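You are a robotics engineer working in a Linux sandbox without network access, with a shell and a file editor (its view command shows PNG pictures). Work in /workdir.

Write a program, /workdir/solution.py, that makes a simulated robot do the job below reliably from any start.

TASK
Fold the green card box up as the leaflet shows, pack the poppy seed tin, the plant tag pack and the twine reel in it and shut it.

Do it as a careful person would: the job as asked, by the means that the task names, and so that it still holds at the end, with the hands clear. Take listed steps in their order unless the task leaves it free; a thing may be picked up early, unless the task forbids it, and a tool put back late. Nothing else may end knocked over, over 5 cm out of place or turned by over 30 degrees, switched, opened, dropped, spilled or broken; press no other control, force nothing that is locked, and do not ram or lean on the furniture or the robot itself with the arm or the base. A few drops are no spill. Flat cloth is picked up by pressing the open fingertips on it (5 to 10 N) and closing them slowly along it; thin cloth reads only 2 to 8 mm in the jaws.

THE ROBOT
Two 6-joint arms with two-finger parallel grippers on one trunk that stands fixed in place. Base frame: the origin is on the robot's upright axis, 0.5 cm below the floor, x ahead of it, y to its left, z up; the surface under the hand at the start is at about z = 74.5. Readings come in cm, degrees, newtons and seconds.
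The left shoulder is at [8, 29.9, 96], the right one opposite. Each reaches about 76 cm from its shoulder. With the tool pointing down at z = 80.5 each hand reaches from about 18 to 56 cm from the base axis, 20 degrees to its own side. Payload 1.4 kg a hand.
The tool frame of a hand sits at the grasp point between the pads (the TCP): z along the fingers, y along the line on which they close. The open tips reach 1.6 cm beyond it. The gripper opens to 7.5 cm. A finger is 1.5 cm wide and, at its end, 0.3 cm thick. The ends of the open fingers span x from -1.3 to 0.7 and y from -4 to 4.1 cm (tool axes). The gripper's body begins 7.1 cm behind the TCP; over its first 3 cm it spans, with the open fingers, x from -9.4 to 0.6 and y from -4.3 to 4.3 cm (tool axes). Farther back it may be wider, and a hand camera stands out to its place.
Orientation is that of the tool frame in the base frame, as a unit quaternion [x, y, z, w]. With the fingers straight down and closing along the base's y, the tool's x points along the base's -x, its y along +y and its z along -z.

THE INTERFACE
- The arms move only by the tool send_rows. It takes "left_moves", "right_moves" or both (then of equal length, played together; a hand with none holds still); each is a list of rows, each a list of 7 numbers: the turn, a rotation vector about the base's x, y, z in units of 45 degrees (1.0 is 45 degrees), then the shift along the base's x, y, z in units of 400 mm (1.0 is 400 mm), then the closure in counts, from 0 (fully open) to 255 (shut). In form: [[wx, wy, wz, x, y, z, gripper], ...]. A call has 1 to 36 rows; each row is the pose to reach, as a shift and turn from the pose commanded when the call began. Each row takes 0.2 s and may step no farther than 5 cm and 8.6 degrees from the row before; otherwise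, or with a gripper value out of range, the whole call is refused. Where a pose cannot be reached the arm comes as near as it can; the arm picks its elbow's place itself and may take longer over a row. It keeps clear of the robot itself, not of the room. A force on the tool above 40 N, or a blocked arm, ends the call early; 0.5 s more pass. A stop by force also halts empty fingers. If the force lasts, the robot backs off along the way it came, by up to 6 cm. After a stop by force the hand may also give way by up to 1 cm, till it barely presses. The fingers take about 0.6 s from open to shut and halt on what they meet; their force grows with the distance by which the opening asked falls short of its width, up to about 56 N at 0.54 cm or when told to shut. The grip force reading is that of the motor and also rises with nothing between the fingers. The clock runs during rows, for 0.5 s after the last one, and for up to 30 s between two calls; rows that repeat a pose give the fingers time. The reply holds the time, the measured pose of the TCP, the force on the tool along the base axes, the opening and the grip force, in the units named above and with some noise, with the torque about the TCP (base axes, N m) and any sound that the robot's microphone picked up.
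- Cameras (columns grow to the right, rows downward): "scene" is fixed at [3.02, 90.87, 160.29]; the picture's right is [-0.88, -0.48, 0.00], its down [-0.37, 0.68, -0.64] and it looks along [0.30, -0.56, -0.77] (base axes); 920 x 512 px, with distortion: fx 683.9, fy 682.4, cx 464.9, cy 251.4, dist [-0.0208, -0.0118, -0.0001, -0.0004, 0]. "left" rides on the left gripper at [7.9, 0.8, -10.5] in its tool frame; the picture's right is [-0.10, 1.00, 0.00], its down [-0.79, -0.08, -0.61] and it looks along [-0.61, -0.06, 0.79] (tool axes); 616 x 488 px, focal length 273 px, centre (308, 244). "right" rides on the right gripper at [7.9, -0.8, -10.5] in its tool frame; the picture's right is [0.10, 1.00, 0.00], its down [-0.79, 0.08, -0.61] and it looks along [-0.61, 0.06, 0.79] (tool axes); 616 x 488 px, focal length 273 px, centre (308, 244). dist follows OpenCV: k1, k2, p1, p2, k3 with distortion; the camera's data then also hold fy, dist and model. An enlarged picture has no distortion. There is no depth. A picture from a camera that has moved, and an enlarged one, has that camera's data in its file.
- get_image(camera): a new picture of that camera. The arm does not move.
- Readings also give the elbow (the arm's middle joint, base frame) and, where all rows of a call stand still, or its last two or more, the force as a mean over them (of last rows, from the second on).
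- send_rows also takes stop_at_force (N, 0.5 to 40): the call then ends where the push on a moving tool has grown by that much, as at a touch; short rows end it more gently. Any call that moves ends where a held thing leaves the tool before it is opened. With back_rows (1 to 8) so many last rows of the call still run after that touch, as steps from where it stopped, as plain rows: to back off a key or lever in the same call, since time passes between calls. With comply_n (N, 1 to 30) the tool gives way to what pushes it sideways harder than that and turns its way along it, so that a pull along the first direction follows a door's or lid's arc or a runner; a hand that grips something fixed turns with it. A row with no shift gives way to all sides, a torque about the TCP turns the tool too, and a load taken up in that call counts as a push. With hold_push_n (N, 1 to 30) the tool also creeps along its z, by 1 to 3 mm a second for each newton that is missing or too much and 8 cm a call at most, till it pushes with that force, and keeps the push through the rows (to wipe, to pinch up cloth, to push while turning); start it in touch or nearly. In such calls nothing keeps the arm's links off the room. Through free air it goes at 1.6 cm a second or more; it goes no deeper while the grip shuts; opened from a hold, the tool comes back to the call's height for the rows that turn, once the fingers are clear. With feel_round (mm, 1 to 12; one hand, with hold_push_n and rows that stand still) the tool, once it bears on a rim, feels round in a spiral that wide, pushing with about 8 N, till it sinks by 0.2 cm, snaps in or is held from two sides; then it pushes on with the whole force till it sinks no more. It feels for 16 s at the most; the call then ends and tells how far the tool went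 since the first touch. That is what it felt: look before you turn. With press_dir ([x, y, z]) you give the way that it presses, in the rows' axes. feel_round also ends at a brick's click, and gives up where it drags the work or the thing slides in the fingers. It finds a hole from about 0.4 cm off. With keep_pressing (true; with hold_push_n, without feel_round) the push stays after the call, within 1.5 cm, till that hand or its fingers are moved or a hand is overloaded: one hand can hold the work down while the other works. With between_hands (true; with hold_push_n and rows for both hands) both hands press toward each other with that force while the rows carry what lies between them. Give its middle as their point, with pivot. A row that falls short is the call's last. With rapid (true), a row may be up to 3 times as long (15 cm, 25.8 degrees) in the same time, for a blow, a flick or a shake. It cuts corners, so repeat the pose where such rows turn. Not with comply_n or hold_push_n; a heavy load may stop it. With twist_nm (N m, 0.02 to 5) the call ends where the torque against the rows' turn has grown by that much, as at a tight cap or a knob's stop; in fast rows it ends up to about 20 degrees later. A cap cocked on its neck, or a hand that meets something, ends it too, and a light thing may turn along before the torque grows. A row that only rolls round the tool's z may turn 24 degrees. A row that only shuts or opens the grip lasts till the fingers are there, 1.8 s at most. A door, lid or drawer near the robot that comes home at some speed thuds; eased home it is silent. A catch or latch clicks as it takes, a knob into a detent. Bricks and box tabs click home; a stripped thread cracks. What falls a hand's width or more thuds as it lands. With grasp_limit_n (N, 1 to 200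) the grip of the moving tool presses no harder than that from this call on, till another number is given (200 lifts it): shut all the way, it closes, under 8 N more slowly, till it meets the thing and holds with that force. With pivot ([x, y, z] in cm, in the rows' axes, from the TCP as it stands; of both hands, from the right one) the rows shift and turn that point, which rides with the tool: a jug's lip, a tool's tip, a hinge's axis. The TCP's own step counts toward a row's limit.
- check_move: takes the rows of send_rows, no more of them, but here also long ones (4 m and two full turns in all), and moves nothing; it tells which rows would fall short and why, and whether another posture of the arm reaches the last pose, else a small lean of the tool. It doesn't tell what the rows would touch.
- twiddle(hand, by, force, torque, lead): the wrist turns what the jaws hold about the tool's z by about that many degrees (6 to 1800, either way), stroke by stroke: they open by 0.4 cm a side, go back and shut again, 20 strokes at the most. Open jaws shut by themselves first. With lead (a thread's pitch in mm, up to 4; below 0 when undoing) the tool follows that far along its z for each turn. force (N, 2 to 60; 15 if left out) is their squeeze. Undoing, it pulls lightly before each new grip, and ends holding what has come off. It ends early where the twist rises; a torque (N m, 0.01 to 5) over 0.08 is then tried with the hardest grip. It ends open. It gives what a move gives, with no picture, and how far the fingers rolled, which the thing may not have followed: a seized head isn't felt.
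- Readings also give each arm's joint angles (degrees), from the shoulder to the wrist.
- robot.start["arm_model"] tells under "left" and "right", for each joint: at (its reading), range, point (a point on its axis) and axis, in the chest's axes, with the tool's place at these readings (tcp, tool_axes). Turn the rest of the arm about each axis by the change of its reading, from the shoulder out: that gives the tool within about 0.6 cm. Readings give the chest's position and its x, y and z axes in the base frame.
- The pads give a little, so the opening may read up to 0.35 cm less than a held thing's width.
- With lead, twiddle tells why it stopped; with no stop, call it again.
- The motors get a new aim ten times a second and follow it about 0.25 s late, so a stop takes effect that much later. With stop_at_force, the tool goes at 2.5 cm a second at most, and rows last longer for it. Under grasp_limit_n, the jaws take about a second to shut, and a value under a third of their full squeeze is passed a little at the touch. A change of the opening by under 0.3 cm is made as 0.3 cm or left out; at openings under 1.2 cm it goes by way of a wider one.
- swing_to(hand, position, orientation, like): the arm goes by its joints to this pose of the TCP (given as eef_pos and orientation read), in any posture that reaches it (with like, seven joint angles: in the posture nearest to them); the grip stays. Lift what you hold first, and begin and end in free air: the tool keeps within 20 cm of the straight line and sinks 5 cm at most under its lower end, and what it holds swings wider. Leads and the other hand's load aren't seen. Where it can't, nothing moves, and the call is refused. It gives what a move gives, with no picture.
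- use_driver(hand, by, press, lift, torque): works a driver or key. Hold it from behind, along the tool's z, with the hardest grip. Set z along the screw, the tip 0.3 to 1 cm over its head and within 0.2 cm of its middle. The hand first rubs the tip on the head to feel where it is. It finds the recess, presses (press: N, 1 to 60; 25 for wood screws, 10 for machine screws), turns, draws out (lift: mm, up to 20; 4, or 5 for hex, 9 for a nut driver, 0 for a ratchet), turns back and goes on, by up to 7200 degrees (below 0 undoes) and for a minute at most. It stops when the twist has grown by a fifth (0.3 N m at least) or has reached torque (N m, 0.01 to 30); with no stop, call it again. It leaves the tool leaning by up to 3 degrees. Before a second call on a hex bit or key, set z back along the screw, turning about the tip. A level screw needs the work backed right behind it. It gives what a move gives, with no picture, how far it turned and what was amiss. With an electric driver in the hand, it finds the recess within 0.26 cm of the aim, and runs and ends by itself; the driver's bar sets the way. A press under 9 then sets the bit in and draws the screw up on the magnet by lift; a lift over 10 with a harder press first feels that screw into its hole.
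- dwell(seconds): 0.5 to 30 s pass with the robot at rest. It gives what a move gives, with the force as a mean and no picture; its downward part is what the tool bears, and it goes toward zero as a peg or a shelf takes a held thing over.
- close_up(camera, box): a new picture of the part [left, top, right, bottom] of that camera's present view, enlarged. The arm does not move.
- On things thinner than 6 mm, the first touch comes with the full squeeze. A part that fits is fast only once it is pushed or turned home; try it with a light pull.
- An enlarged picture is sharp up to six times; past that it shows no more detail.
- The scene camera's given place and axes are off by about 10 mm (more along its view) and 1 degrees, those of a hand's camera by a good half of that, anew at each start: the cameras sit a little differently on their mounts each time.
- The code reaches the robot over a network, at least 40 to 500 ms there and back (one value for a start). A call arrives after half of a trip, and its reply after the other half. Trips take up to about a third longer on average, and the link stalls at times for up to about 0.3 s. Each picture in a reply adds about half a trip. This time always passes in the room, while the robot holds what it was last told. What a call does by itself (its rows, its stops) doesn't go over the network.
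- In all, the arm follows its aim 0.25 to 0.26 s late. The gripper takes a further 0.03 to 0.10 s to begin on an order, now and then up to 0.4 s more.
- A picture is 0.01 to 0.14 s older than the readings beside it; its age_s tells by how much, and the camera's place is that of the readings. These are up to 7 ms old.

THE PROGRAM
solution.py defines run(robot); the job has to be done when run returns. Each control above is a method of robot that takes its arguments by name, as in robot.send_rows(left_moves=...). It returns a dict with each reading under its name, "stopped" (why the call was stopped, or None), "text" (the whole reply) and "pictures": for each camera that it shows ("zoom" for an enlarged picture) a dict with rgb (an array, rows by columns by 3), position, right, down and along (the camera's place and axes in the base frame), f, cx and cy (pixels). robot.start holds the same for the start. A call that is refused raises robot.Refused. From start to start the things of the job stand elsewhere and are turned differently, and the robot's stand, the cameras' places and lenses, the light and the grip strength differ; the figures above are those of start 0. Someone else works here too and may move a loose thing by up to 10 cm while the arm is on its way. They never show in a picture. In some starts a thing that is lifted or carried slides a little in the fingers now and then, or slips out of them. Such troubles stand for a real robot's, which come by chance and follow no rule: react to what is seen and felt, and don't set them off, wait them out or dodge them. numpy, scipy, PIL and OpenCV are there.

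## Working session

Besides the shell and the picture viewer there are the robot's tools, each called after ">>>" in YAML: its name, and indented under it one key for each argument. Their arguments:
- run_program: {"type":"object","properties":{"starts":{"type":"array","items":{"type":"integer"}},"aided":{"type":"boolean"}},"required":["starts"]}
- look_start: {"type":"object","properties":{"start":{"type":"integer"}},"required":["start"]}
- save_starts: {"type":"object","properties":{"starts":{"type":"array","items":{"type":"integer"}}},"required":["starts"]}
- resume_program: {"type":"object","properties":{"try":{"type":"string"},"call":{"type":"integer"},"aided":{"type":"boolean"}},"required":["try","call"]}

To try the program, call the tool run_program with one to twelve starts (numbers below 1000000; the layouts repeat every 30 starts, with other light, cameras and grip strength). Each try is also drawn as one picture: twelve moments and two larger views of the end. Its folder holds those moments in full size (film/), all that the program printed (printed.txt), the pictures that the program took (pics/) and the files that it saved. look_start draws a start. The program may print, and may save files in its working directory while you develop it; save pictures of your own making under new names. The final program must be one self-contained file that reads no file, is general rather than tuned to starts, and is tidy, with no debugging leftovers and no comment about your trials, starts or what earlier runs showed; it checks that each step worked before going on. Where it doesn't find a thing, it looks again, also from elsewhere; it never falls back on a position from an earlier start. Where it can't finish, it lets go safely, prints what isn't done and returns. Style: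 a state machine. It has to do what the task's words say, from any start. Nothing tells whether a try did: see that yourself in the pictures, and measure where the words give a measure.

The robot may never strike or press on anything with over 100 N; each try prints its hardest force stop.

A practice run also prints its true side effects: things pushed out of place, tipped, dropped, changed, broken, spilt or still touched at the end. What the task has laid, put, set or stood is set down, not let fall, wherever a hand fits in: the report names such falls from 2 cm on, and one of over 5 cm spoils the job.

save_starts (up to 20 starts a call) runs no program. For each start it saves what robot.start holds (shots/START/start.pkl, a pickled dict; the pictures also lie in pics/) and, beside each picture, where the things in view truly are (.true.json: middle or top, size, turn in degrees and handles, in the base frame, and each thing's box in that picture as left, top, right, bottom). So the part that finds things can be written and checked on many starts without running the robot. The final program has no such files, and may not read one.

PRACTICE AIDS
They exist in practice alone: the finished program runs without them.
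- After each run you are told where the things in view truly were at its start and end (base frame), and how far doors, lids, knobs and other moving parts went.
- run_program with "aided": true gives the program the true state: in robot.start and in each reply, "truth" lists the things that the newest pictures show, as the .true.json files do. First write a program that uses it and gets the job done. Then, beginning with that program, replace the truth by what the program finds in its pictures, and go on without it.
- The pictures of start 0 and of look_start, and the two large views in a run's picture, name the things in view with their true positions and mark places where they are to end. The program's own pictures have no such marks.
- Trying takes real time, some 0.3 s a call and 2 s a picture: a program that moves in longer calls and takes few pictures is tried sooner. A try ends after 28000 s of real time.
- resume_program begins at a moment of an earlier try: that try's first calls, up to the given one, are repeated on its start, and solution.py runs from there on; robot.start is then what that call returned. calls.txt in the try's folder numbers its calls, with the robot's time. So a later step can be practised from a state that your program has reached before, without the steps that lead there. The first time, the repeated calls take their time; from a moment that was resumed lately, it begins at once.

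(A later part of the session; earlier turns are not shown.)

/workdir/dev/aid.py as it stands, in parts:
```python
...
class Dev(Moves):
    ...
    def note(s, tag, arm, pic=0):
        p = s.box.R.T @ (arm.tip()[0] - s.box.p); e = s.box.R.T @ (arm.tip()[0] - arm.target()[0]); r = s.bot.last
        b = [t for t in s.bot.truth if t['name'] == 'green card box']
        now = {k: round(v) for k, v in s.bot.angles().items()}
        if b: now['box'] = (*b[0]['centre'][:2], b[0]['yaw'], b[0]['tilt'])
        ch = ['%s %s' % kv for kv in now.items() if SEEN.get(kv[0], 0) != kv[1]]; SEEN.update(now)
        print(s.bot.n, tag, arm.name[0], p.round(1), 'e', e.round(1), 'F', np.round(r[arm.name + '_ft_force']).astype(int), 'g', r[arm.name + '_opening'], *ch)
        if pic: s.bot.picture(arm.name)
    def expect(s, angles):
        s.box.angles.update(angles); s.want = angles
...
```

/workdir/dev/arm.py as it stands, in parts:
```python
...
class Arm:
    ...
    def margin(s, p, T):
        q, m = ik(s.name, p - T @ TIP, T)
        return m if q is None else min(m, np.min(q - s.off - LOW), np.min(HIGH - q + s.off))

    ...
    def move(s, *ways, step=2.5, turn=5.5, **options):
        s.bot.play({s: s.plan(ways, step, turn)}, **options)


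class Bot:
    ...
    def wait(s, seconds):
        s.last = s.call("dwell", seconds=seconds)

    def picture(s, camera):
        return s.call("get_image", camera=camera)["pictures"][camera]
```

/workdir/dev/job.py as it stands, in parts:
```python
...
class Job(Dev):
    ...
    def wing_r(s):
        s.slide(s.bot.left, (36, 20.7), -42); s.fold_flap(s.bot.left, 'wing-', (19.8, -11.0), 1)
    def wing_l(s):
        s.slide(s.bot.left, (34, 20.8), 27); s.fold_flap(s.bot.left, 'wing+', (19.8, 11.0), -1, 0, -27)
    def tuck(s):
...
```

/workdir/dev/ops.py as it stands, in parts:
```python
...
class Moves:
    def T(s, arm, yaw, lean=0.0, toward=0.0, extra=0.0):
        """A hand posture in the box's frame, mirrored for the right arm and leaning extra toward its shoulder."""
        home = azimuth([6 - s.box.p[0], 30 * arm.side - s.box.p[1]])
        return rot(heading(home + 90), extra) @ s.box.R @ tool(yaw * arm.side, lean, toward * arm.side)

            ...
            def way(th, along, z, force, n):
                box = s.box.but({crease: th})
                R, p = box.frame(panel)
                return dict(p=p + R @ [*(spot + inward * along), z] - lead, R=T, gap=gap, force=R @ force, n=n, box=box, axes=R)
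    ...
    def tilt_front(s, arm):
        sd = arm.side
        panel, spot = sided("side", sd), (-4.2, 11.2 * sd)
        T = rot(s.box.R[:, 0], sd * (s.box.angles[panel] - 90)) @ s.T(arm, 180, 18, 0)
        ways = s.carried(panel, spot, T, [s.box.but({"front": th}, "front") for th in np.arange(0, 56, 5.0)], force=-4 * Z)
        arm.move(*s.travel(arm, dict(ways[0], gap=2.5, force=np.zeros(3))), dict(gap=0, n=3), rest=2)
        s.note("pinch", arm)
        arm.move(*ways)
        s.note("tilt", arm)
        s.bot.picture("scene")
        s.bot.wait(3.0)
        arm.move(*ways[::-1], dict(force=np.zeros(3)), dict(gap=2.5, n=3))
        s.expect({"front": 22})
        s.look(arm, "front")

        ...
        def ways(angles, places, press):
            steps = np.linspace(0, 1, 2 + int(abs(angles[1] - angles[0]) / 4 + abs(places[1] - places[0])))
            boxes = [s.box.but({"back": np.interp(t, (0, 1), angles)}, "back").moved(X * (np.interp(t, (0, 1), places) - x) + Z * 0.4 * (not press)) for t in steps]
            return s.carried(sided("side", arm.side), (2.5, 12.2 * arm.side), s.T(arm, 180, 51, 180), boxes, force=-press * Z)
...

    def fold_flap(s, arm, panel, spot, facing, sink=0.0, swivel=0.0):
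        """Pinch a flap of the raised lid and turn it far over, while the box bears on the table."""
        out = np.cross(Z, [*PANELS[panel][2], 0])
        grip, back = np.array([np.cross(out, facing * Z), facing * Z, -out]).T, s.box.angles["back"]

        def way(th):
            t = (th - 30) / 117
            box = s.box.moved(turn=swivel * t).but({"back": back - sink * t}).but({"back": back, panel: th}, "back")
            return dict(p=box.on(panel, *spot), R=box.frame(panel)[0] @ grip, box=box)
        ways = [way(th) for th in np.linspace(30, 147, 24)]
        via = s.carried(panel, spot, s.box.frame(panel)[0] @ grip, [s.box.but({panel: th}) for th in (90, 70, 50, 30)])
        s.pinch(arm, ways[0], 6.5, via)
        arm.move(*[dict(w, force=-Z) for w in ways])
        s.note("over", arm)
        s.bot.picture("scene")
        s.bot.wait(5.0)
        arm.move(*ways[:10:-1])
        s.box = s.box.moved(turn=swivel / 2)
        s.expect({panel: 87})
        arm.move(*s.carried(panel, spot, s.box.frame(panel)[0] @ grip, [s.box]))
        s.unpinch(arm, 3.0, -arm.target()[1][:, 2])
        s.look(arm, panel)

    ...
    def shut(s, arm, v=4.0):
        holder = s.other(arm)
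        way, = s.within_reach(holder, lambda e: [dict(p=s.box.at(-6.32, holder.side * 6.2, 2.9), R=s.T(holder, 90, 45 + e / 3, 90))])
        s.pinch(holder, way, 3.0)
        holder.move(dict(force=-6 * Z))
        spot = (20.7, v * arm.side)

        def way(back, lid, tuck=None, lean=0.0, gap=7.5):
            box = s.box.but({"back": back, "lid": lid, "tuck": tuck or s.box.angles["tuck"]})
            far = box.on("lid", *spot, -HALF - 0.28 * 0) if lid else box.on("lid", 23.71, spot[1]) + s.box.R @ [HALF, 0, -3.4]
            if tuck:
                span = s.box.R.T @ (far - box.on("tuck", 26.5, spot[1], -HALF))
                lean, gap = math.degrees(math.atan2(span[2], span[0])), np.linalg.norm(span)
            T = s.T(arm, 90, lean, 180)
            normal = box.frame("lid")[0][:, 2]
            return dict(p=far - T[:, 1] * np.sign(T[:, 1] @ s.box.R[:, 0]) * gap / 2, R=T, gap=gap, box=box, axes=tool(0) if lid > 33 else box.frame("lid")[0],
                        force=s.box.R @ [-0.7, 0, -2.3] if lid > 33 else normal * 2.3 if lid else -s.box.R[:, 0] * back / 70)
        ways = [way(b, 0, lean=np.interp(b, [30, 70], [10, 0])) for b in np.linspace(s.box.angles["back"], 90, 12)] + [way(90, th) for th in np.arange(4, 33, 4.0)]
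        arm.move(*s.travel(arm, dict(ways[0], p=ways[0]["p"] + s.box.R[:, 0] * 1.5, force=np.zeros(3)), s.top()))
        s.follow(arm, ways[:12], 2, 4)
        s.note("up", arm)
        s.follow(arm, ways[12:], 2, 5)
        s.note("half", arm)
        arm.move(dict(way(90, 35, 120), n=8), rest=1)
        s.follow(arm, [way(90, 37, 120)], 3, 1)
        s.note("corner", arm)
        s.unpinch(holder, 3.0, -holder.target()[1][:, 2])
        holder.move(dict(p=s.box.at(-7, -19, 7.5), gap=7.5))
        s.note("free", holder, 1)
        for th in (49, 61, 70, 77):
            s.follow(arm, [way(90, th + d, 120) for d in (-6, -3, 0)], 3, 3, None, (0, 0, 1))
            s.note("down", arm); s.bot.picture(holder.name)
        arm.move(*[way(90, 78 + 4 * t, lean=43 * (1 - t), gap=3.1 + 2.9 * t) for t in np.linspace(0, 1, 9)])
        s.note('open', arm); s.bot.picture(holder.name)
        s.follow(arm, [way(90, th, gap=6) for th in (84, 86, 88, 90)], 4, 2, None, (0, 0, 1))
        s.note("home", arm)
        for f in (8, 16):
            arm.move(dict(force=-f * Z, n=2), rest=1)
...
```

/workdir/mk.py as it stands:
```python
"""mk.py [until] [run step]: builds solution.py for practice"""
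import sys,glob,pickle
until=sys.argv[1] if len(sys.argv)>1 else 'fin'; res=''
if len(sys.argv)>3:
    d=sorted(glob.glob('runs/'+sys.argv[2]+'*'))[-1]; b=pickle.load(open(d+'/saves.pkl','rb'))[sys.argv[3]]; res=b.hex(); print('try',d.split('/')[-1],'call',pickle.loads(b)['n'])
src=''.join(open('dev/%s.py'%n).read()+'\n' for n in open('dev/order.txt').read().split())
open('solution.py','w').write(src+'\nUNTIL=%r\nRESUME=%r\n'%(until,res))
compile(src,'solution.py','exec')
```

View /workdir/m.png

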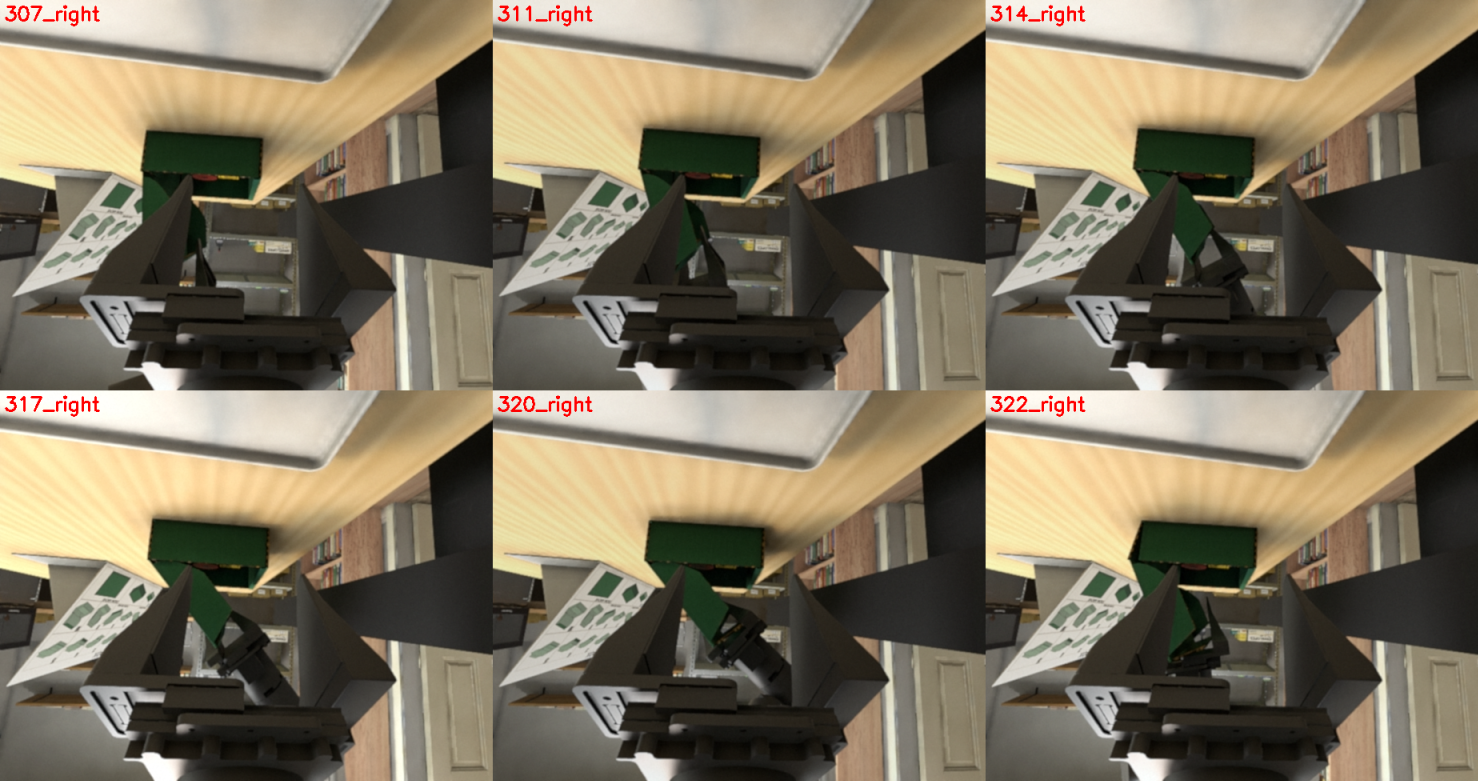

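```bash
cd /workdir && python3 - <<'EOF'
s=open('dev/ops.py').read()
s=s.replace("np.linspace(30, 147, 24)]","np.linspace(30, 156, 26)]\n        ways = [w for w in ways if arm.margin(w['p'], w['R']) > 3]").replace('''        s.bot.picture("scene")
        s.bot.wait(5.0)
        arm.move(*ways[:10:-1])''','''        for t in {'wing-': [5], 'wing+': [30], 'tuck': [30, 30, 30]}[panel]: s.bot.wait(t)
        s.note("over", arm)
        arm.move(*ways[:13:-1])''').replace("s.expect({panel: 87})","s.expect({panel: 98})")
open('dev/ops.py','w').write(s)
EOF
python3 mk.py done 054 wing_r; python3 dev/dry.py 40.5 13 0 wing_r | head -3
```

```text
try 054_start21 call 179
wing_r ikl 10.7 -far 9.2 l.finger/side- 0.1 l.finger/wing- 0.1 l.body/lid 1.3 l.body/tuck 1.3 l.arm/tuck 1.4
wing_l ikl 15.7 l.finger/side- 0.1 -far -7.8 l.finger/wing+ 0.0 l.body/lid 0.4 l.body/tuck 0.4 l.finger/lid 0.5 l.arm/wing- 1.5 l.arm/tuck 1.4
tuck ikl 12.7 -far -0.9 l.finger/side- 0.1 l.finger/tuck 0.0 l.body/bear+ 0.4 l.body/table 1.6 l.arm/base 0.1 l.body/bear- 0.7 l.body/lid 0.3 l.arm/table -0.2 l.cam/side+ 1.3 l.arm/front 1.4 l.arm/top 0.9 l.arm/inner 0.9 l.body/back 0.9 l.finger/lid 0.1
```

>>> resume_program:
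  try: "054_start21"
  call: 179
  aided: true

```text
start 21: the program ran to its end; ended at 658 s after 30 calls; force stops 0; side effects: none; picture: runs/057_start21/film.png
truly, at the start (base frame, cm): green card box middle [43.7, 16.5, 74.0], turned -91.0 degrees; poppy seed tin middle [30.1, -10.3, 75.3], turned -90.0 degrees; green card box inside top [43.9, 16.5, 74.2], turned -91.0 degrees; plant tag pack middle [38.7, -10.3, 75.1], turned -86.0 degrees; twine reel middle [47.2, -10.2, 75.2], turned -90.0 degrees; green card box wall top middle [32.0, 16.7, 74.0], turned to -0.0 degrees (shut 90.0, open 0.0); green card box inner wall middle [29.4, 16.7, 74.0], turned to 0.0 degrees (shut 90.0, open 0.0); green card box front wall middle [34.7, 16.7, 74.0], turned to -0.0 degrees (shut 90.0, open 0.0); green card box right front ear middle [34.3, 4.7, 74.0], turned to -0.0 degrees (shut 90.0, open 0.0); green card box right side middle [43.6, 4.5, 74.0], turned to 0.0 degrees (shut 90.0, open 0.0); green card box left front ear middle [34.7, 28.7, 74.0], turned to -0.0 degrees (shut 90.0, open 0.0); goods tray middle [38.7, -10.3, 74.4], turned -90.0 degrees; green card box left side middle [43.9, 28.6, 74.0], turned to 0.0 degrees (shut 90.0, open 0.0); green card box back wall middle [52.8, 16.4, 74.0], turned to -0.0 degrees (shut 90.0, open 0.0); green card box right back ear middle [52.6, 4.4, 74.0], turned to 0.0 degrees (shut 90.0, open 0.0); green card box left back ear middle [52.9, 28.4, 74.0], turned to 0.0 degrees (shut 90.0, open 0.0)
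truly, at the end (base frame, cm): green card box middle [33.9, 21.4, 74.0], turned 3.0 degrees; poppy seed tin middle [30.1, -10.3, 75.3], turned -90.0 degrees; plant tag pack middle [38.7, -10.3, 75.1], turned -86.0 degrees; twine reel middle [47.2, -10.2, 75.2], turned -90.0 degrees; green card box lid flap middle [33.0, 41.4, 84.4], turned to 94.1 degrees (shut 90.0, open 0.0); green card box left lid wing middle [24.0, 36.2, 81.3], turned to 90.9 degrees (shut 90.0, open 0.0); green card box lid middle [33.2, 37.3, 79.7], turned to -0.3 degrees (shut 90.0, open 0.0); green card box right lid wing middle [42.5, 37.1, 81.3], turned to 86.5 degrees (shut 90.0, open 0.0); green card box left back ear middle [26.6, 27.5, 76.3], turned to 86.2 degrees (shut 90.0, open 0.0); green card box back wall middle [33.5, 30.0, 75.3], turned to 31.3 degrees (shut 90.0, open 0.0); green card box right back ear middle [40.6, 28.3, 76.4], turned to 84.5 degrees (shut 90.0, open 0.0); green card box left side middle [24.3, 20.9, 76.4], turned to 90.8 degrees (shut 90.0, open 0.0); moisture meter middle [20.8, -63.1, 90.9], turned 90.0 degrees; green card box right side middle [43.6, 21.8, 76.4], turned to 89.7 degrees (shut 90.0, open 0.0); green card box wall top middle [34.2, 15.0, 78.7], turned to 90.5 degrees (shut 90.0, open 0.0); green card box left front ear middle [27.5, 14.7, 76.3], turned to 89.6 degrees (shut 90.0, open 0.0)
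truly, parts that move: green card box wall top turns from 90 (shut) to 0 (open) degrees: -0 at the start, -0 to 93.7 on the way, 90.5 at the end; green card box inner wall turns from 90 (shut) to 0 (open) degrees: 0 at the start, 0 to 88.6 on the way, 88.6 at the end; green card box front wall turns from 90 (shut) to 0 (open) degrees: -0 at the start, -0 to 89.4 on the way, 89.4 at the end; green card box right front ear turns from 90 (shut) to 0 (open) degrees: -0 at the start, -0 to -0 on the way, -0 at the end; green card box right side turns from 90 (shut) to 0 (open) degrees: 0 at the start, 0 to 89.8 on the way, 89.7 at the end; green card box left front ear turns from 90 (shut) to 0 (open) degrees: -0 at the start, -0 to 89.6 on the way, 89.6 at the end; green card box left side turns from 90 (shut) to 0 (open) degrees: 0 at the start, 0 to 90.9 on the way, 90.8 at the end; green card box back wall turns from 90 (shut) to 0 (open) degrees: -0 at the start, -0 to 79.6 on the way, 31.3 at the end
== wing_r 179 t 416.3
180 pinch l [-0.4 -9.8  2.1] e [-0.4 -0.1 -0.4] F [0 0 2] g 0.22 side- 90 bear- 85 inner 89 top 90 front 89 back 36 fear+ 90 bear+ 87 box (35.9, 13.7, -89.0, 0)
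182 look l [  0.2 -10.    6.4] e [ 0.2 -0.3 -0.1] F [ 0 -1 -2] g 2.5 side+ 91 box (34.9, 20.4, -132.0, 0)
183 pinch l [ 16.4 -10.9   8. ] e [-0.4 -0.1 -0.4] F [ 1 -2  0] g 0.2 wing- 30 lid 4 back 34 box (35.3, 20.7, -132.0, 4)
184 over l [17.  -7.3  7.7] e [ 0.2  0.4 -0.6] F [-3 -1  2] g 0.2 wing- 147 lid 7 box (35.9, 20.1, -135.0, 8)
185 over l [16.7 -7.5  8.1] e [-0.1  0.2 -0.3] F [-6  1  2] g 0.2 wing- 148 lid 5 box (35.8, 20.1, -136.0, 4)
188 look l [14.1 -8.7 12.4] e [ 0.2 -0.3  0.1] F [ 2 -3 -1] g 3.01 wing- 87 lid 0 bear+ 86 box (33.8, 20.1, -129.0, 0)
== wing_l 188 t 455.1
189 pinch l [-0.5 -9.9  2. ] e [-0.5 -0.2 -0.5] F [0 1 2] g 0.2 box (33.7, 20.0, -129.0, 0)
191 look l [-0.1 -9.7  6.3] e [-0.1 -0.1 -0.3] F [ 0  0 -1] g 2.5 bear+ 87 lid -1 box (33.5, 21.1, -63.0, 0)
192 pinch l [16.7 10.9  7.3] e [-0.4  0.1 -0.6] F [0 0 2] g 0.4 wing+ 24 lid 2 bear+ 86 back 33 wing- 86 box (33.7, 20.5, -62.0, 4)
193 over l [18.7 -1.8  7.7] e [-0.1 -0.1 -0.1] F [-4  4  3] g 0.22 wing+ 151 lid 4 box (34.6, 19.5, -86.0, 6)
194 over l [18.6 -1.7  7.7] e [-0.2  0.  -0.1] F [-4  4  2] g 0.22 wing+ 152 box (34.5, 19.5, -86.0, 6)
197 look l [14.6  8.3 11.8] e [ 0.1 -0.2 -0.2] F [ 4 -1  0] g 2.99 wing+ 91 lid -1 box (32.6, 20.5, -76.0, 0)
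== tuck 197 t 524.2
198 pinch l [-0.5 -9.8  2.1] e [-0.5 -0.1 -0.4] F [0 0 2] g 0.22
200 look l [-0.1 -9.8  6.2] e [-0.1 -0.1 -0.3] F [ 0  0 -2] g 2.5 box (33.9, 22.1, 2.0, 0)
202 pinch l [21.6  5.8 10.2] e [-0.4  0.3 -0.4] F [-2  0  3] g 0.41 tuck 24 lid 3 back 32 box (34.1, 21.9, 3.0, 4)
203 over l [21.6  5.7  0.9] e [-0.4  0.2 -0.9] F [0 1 2] g 0.22 tuck 156 lid 0 box (33.8, 22.7, 3.0, 32)
206 over l [21.7  5.8  1.1] e [-0.3  0.3 -0.7] F [-1  2  3] g 0.22 back 31 bear- 84 box (33.8, 22.7, 3.0, 30)
209 look l [17.3  5.4 13.3] e [-0.1 -0.1 -0.2] F [ 0  0 -2] g 3.01 tuck 94 box (33.9, 21.4, 3.0, 0)
== done 209 t 657.5
```

```bash
cd /workdir && python3 - <<'EOF'
s=open('dev/ops.py').read()
s=s.replace("np.linspace(30, 156, 26)]","np.linspace(30, last, 26)]").replace("spot, facing, sink=0.0","spot, facing, last, sink=0.0").replace("        for t in {'wing-': [5], 'wing+': [30], 'tuck': [30, 30, 30]}[panel]: s.bot.wait(t)\n        s.note(\"over\", arm)\n","        s.bot.wait(15.0)\n")
s=s.replace("holder.side * 6.2, 2.9), R=s.T(holder, 90, 45 + e / 3, 90))","holder.side * 6.4, 3.8), R=s.T(holder, 90, 52, 90))")
s=s.replace("np.arange(4, 33, 4.0)]","np.arange(4, 41, 4.0)]").replace("way(90, 35, 120), n=8","way(90, 41, 120), n=8").replace("[way(90, 37, 120)]","[way(90, 42, 120)]").replace("(49, 61, 70, 77)","(51, 60, 69, 77)").replace("lid > 33","lid > 40")
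open('dev/ops.py','w').write(s)
s=open('dev/job.py').read()
s=s.replace("-11.0), 1)","-11.2), 1, 163)").replace("11.0), -1, 0","11.2), -1, 160, 0").replace("-1, 26)","-1, 154, 23)")
open('dev/job.py','w').write(s)
EOF
python3 mk.py fin 054 wing_r; python3 dev/dry.py 40.5 13 0 wing_r
```

```text
try 054_start21 call 179
wing_r ikl 4.6 -far 9.2 l.finger/side- 0.1 l.finger/wing- 0.0 l.body/lid 1.1 l.arm/lid 1.5 l.body/tuck 1.1 l.arm/tuck 1.0
wing_l ikl 18.0 l.finger/side- 0.1 -far -7.6 l.finger/wing+ 0.1 l.body/lid 0.6 l.body/tuck 0.6
tuck ikl 12.7 -far -0.5 l.finger/side- 0.1 l.finger/tuck 0.0 l.body/bear+ 0.3 l.arm/base 0.1 l.body/bear- 0.7 l.body/table 2.3 l.arm/table -0.2 l.body/back 1.3 l.finger/lid 0.1 l.body/lid 0.7
done ikl 11.2 -far 11.4 l.finger/side- 0.1
goods ikr 7.1 r.finger/goods -1.8 r.finger/wing- 0.1 r.cam/fear- 0.5 r.cam/front 0.5 r.cam/top 0.5 r.cam/inner 0.5 r.cam/side- 1.5 r.finger/top 0.1 r.finger/inner 0.1
close ikr 6.8 r.cam/goods 0.7 r.cam/table 3.1 r.finger/front 0.1 r.finger/top 0.1 r.finger/inner 0.0 r.finger/fear- 0.0 ikl 11.2 -far -7.1 l.finger/lid 0.0 l.finger/tuck 0.0 r.body/tuck 0.9 r.body/lid 0.6 r.body/wing- 1.1 Lfinger/Rbody 2.4 ghost/real 2.1 r.finger/tuck 0.5 Lfinger/Rfinger 2.4 ghost/ghost 2.0 l.g/plate 1.7 -q3 -159.9 l.arm/plate 2.2 l.finger/top 0.1 l.finger/inner 0.1 l.finger/front 0.1
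time 609
```

>>> resume_program:
  try: "054_start21"
  call: 179
  aided: true

```text
start 21: the program ran to its end; ended at 706 s after 79 calls; force stops 0; side effects: swap box lid is still touched; picture: runs/058_start21/film.png
truly, at the start (base frame, cm): green card box middle [43.7, 16.5, 74.0], turned -91.0 degrees; poppy seed tin middle [30.1, -10.3, 75.3], turned -90.0 degrees; green card box inside top [43.9, 16.5, 74.2], turned -91.0 degrees; plant tag pack middle [38.7, -10.3, 75.1], turned -86.0 degrees; twine reel middle [47.2, -10.2, 75.2], turned -90.0 degrees; green card box wall top middle [32.0, 16.7, 74.0], turned to -0.0 degrees (shut 90.0, open 0.0); green card box inner wall middle [29.4, 16.7, 74.0], turned to 0.0 degrees (shut 90.0, open 0.0); green card box front wall middle [34.7, 16.7, 74.0], turned to -0.0 degrees (shut 90.0, open 0.0); green card box right front ear middle [34.3, 4.7, 74.0], turned to -0.0 degrees (shut 90.0, open 0.0); green card box right side middle [43.6, 4.5, 74.0], turned to 0.0 degrees (shut 90.0, open 0.0); green card box left front ear middle [34.7, 28.7, 74.0], turned to -0.0 degrees (shut 90.0, open 0.0); goods tray middle [38.7, -10.3, 74.4], turned -90.0 degrees; green card box left side middle [43.9, 28.6, 74.0], turned to 0.0 degrees (shut 90.0, open 0.0); green card box back wall middle [52.8, 16.4, 74.0], turned to -0.0 degrees (shut 90.0, open 0.0); green card box right back ear middle [52.6, 4.4, 74.0], turned to 0.0 degrees (shut 90.0, open 0.0); green card box left back ear middle [52.9, 28.4, 74.0], turned to 0.0 degrees (shut 90.0, open 0.0)
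truly, at the end (base frame, cm): green card box middle [34.2, 17.1, 74.0], turned -86.0 degrees; green card box lid flap middle [29.0, 16.7, 80.4], turned to 92.5 degrees (shut 90.0, open 0.0); green card box lid middle [35.3, 17.2, 80.5], turned to 77.6 degrees (shut 90.0, open 0.0); green card box wall top middle [27.8, 16.7, 78.7], turned to 88.8 degrees (shut 90.0, open 0.0); green card box inner wall middle [28.2, 16.7, 76.4], turned to 90.3 degrees (shut 90.0, open 0.0); green card box left lid wing middle [33.8, 26.4, 78.9], turned to 88.1 degrees (shut 90.0, open 0.0); green card box front wall middle [27.5, 16.6, 76.4], turned to 89.4 degrees (shut 90.0, open 0.0); green card box left side middle [33.5, 26.8, 76.4], turned to 90.2 degrees (shut 90.0, open 0.0); green card box left back ear middle [40.0, 24.6, 76.4], turned to 89.3 degrees (shut 90.0, open 0.0); green card box back wall middle [41.0, 17.7, 76.4], turned to 85.6 degrees (shut 90.0, open 0.0); green card box right lid wing middle [35.2, 7.9, 78.9], turned to 87.5 degrees (shut 90.0, open 0.0); green card box right side middle [34.9, 7.5, 76.4], turned to 89.5 degrees (shut 90.0, open 0.0); goods tray middle [39.1, -10.2, 74.4], turned -90.0 degrees; green card box right back ear middle [41.1, 10.6, 76.4], turned to 89.3 degrees (shut 90.0, open 0.0)
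truly, parts that move: green card box wall top turns from 90 (shut) to 0 (open) degrees: -0 at the start, -0 to 90.5 on the way, 88.8 at the end; green card box inner wall turns from 90 (shut) to 0 (open) degrees: 0 at the start, 0 to 90.7 on the way, 90.3 at the end; green card box front wall turns from 90 (shut) to 0 (open) degrees: -0 at the start, -0 to 90.5 on the way, 89.4 at the end; green card box right front ear turns from 90 (shut) to 0 (open) degrees: -0 at the start, -0 to -0 on the way, -0 at the end; green card box right side turns from 90 (shut) to 0 (open) degrees: 0 at the start, 0 to 89.8 on the way, 89.5 at the end; green card box left front ear turns from 90 (shut) to 0 (open) degrees: -0 at the start, -0 to -0 on the way, -0 at the end; green card box left side turns from 90 (shut) to 0 (open) degrees: 0 at the start, 0 to 90.9 on the way, 90.2 at the end; green card box back wall turns from 90 (shut) to 0 (open) degrees: -0 at the start, -0 to 90.6 on the way, 85.6 at the end
-0.7] F [-1  1  1] g 0.2 box (33.6, 21.2, 3.0, 0)
210 look l [-0.2 -9.8  6.1] e [-0.2 -0.1 -0.4] F [ 1  1 -2] g 2.5 box (36.2, 16.8, -89.0, 0)
== goods 211 t 594.4
213 grip r [ 10.8 -27.2   0.4] e [-0.1 -0.2 -0.3] F [0 1 2] g 4.16
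214 put r [2.  4.5 0.9] e [-0.2 -0.3  0.3] F [ 2  2 10] g 4.16 box (36.4, 16.9, -88.0, 0)
218 grip r [ -6.4 -27.5   0.3] e [-0.3 -0.4 -0.5] F [-1 -1  2] g 4.88 box (36.3, 17.0, -88.0, 0)
219 put r [ 1.9 -4.6  0.6] e [-0.3 -0.6  0. ] F [0 0 8] g 4.88
223 grip r [  2.3 -27.2   0.4] e [-0.2 -0.2 -0.4] F [0 0 1] g 3.56 back 32 box (36.4, 17.1, -88.0, 0)
224 put r [-2.6  0.1  0.8] e [-0.3 -0.5  0.2] F [-4 -7  7] g 3.56 box (36.3, 17.1, -88.0, 0)
226 look r [-2.1  0.7  7.2] e [ 0.2  0.1 -0.4] F [ 1  1 -1] g 4.43 back 33 tuck 92 box (36.0, 17.1, -88.0, 0)
== close 226 t 648.5
227 pinch r [-6.6 -6.6  3.4] e [-0.3 -0.2 -0.4] F [0 0 2] g 0.88 inner 91 front 90 back 32 lid -1 box (35.9, 17.1, -89.0, 0)
232 up l [ 2.2  4.  13.2] e [-0.8  0.  -0.4] F [5 0 0] g 7.51 lid 6 side- 89 bear- 89 bear+ 90 back 88 side+ 90 box (35.8, 17.1, -88.0, 0)
234 half l [-2.7  4.1 12. ] e [0.3 0.1 0.1] F [5 0 1] g 7.51 tuck 93 lid 33 bear- 90 back 91 box (35.6, 17.2, -87.0, 0)
TEXT 235 ['stopped in row 9 (left hand): left']
237 corner l [-1.4  4.1 11.3] e [-0.3  0.1 -0.3] F [ 3 -1  2] g 3.2 tuck 128 lid 40 back 90 box (35.4, 17.3, -86.0, 0)
239 free r [ -7.  -19.3   7.3] e [ 0.  -0.3 -0.2] F [ 2  2 -1] g 7.51 lid 41 top 89 inner 90 front 89
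241 down l [-2.9  4.1 10. ] e [-0.9  0.1 -0.2] F [ 2 -1  3] g 3.2 lid 50 box (34.8, 17.4, -87.0, 0)
243 down l [-3.8  4.1  8.4] e [-1.   0.1 -0.4] F [ 3 -2  2] g 3.2 tuck 127 lid 61 wing- 87
245 down l [-4.2  4.3  6.4] e [-0.9  0.3 -0.9] F [0 0 3] g 2.97 tuck 134 lid 73 box (34.6, 17.5, -87.0, 0)
247 down l [-4.9  4.6  4.7] e [-1.3  0.6 -1.2] F [0 1 5] g 3.02 tuck 132 lid 84 wing- 88 box (34.1, 17.8, -88.0, 0)
249 open l [-5.2  3.8  5.9] e [ 0.4 -0.2 -0.3] F [-2  0  1] g 5.99 tuck 94 lid 83 back 89 wing- 87 box (34.7, 17.1, -87.0, 0)
252 home l [-6.   3.9  4.8] e [-0.3 -0.1 -0.1] F [ 0 -1  3] g 5.99 tuck 92 lid 90 back 90 wing- 88 box (34.2, 17.2, -86.0, 0)
253 press l [-6.   3.8  4.5] e [-0.3 -0.2 -0.4] F [-1 -1 13] g 5.99 front 90 lid 93 side- 90
254 press l [-6.   3.8  4.4] e [-0.3 -0.2 -0.5] F [-2  0 20] g 5.99 front 89
256 free l [-5.2  3.6  7. ] e [ 0.4 -0.4  0.2] F [ 0 -2 -1] g 5.99 lid 78 bear+ 89 back 86 box (34.2, 17.1, -86.0, 0)
258 free l [-5.3  3.6  7. ] e [ 0.4 -0.4  0.2] F [ 0  0 -2] g 5.99
== fin 258 t 705.9
```

```bash
cd /workdir && ls && wc -l dev/*.py && cat dev/order.txt && cat mk.py && cat dev/base.py dev/model.py
```

```text
__pycache__
dev
last.py
m.png
mk.py
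mk.sh
mont.py
old
pics
rec.sh
rect.png
runs
shots
solution.py
start0
   64 dev/aid.py
  155 dev/arm.py
   43 dev/base.py
   33 dev/cal.py
   23 dev/cal1.py
   35 dev/cal2.py
   17 dev/cal3.py
   15 dev/cal4.py
   37 dev/clear.py
  106 dev/dry.py
   21 dev/e1.py
   44 dev/e2.py
   30 dev/fitcol.py
   66 dev/flat.py
   60 dev/job.py
   44 dev/kin.py
   62 dev/model.py
  361 dev/ops.py
   26 dev/opt.py
    3 dev/rect.py
   13 dev/tips.py
   16 dev/top.py
   14 dev/why.py
   24 dev/x1.py
   27 dev/x2.py
 1339 total
base kin model flat tips arm ops cal aid job
"""mk.py [until] [run step]: builds solution.py for practice"""
import sys,glob,pickle
until=sys.argv[1] if len(sys.argv)>1 else 'fin'; res=''
if len(sys.argv)>3:
    d=sorted(glob.glob('runs/'+sys.argv[2]+'*'))[-1]; b=pickle.load(open(d+'/saves.pkl','rb'))[sys.argv[3]]; res=b.hex(); print('try',d.split('/')[-1],'call',pickle.loads(b)['n'])
src=''.join(open('dev/%s.py'%n).read()+'\n' for n in open('dev/order.txt').read().split())
open('solution.py','w').write(src+'\nUNTIL=%r\nRESUME=%r\n'%(until,res))
compile(src,'solution.py','exec')
import math, pickle, re
import cv2
import numpy as np
from scipy import ndimage
from scipy.optimize import least_squares
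from scipy.spatial.transform import Rotation as Rot

X, Y, Z = np.eye(3)


def rotv(v):
    return cv2.Rodrigues(np.asarray(v, float))[0]


def rot(axis, deg):
    return rotv(np.asarray(axis, float) * math.radians(deg))


def logr(R):
    return Rot.from_matrix(R).as_rotvec()


def heading(deg):
    return np.array([math.cos(math.radians(deg)), math.sin(math.radians(deg)), 0.0])


def azimuth(v):
    return math.degrees(math.atan2(v[1], v[0]))


def tool(yaw, lean=0.0, toward=0.0):
    """Fingers down with the camera side toward azimuth yaw, the wrist then leaning toward an azimuth."""
    return rot(heading(toward + 90), lean) @ rot(Z, yaw) @ np.diag([1.0, -1.0, -1.0])


def inside(poly, pts):
    a = np.asarray(poly)[None]
    b, p = np.roll(a, -1, 1), pts[:, None]
    spans = (a[..., 1] > p[..., 1]) != (b[..., 1] > p[..., 1])
    x = a[..., 0] + (p[..., 1] - a[..., 1]) * (b[..., 0] - a[..., 0]) / (b[..., 1] - a[..., 1] + 1e-12)
    return (spans & (p[..., 0] < x)).sum(1) % 2 == 1


HALF = 0.15
def mirror(poly):
    return [(u, -v) for u, v in poly][::-1]
def both(half):
    return half + mirror(half)
_SIDE = [(6.32, 9.66), (6.32, 14.39), (-6.32, 14.39), (-6.32, 9.66)]
_FEAR = [(-6.32, 10.01), (-6.32, 14.19), (-10.25, 14.19), (-12.23, 13.17), (-12.23, 10.01)]
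_BEAR = [(11.7, 10.01), (11.7, 13.22), (9.7, 14.2), (6.32, 14.2), (6.32, 10.01)]
_WING = [(22.97, 9.24), (21.44, 13.17), (16.25, 13.17), (14.83, 12.49), (13.57, 11.71), (12.65, 10.87), (12.14, 10.01), (11.96, 9.24)]
# name: parent, a point of the crease, its axis, outline (counter-clockwise, in the flat blank)
PANELS = {
    "base": (None, None, None, both([(6.66, 9.66), (-6.66, 9.66)])),
    "side+": ("base", (0, 9.66), (1, 0), _SIDE),
    "side-": ("base", (0, -9.66), (-1, 0), mirror(_SIDE)),
    "fear+": ("side+", (-6.32, 0), (0, 1), _FEAR),
    "fear-": ("side-", (-6.32, 0), (0, 1), mirror(_FEAR)),
    "bear+": ("side+", (6.32, 0), (0, -1), _BEAR),
    "bear-": ("side-", (6.32, 0), (0, -1), mirror(_BEAR)),
    "front": ("base", (-6.66, 0), (0, 1), both([(-6.66, 9.8), (-11.36, 9.8)])),
    "top": ("front", (-11.36, 0), (0, 1), both([(-11.36, 9.38), (-12.04, 9.35)])),
    "inner": ("top", (-12.04, 0), (0, 1), both([(-12.04, 9.35), (-16.41, 9.07), (-16.41, 7.04), (-16.71, 6.89), (-16.71, 3.74), (-16.41, 3.57)])),
    "back": ("base", (6.66, 0), (0, -1), both([(11.37, 9.66), (6.66, 9.66)])),
    "lid": ("back", (11.37, 0), (0, -1), both([(23.71, 9.24), (11.37, 9.24)])),
    "wing+": ("lid", (0, 9.24), (1, 0), _WING),
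    "wing-": ("lid", (0, -9.24), (-1, 0), mirror(_WING)),
    "tuck": ("lid", (23.71, 0), (0, -1), both([(27.53, 7.61), (23.71, 8.75)])),
}


class Box:
    """Pose of the base panel and the angle of every crease."""

    def __init__(self, R, p, angles=None):
        self.R, self.p = R, p
        self.angles = dict(angles or dict.fromkeys(PANELS, 0.0))

    def but(self, angles, keep="base"):
        """The box with some creases at other angles while one panel keeps its place."""
        box = Box(self.R, self.p, {**self.angles, **angles})
        (R0, p0), (R1, p1) = self.frame(keep), box.frame(keep)
        return Box(R0 @ R1.T @ self.R, p0 + R0 @ R1.T @ (self.p - p1), box.angles)

    def moved(self, shift=0.0, turn=0.0):
        return Box(rot(Z, turn) @ self.R, self.p + shift, self.angles)

    def at(self, u, v, z=0.0):
        return self.p + self.R @ [u, v, z]

    def frame(self, name):
        """Turn and shift that take a point of the flat blank to where this panel has it."""
        parent, point, axis, _ = PANELS[name]
        if parent is None:
            return self.R, self.p
        R, p = self.frame(parent)
        turn, c = rot([*axis, 0], self.angles[name]), np.array([*point, 0.0])
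        return R @ turn, p + R @ (c - turn @ c)

    def on(self, name, u, v, z=0.0):
        R, p = self.frame(name)
        return p + R @ [u, v, z]
```

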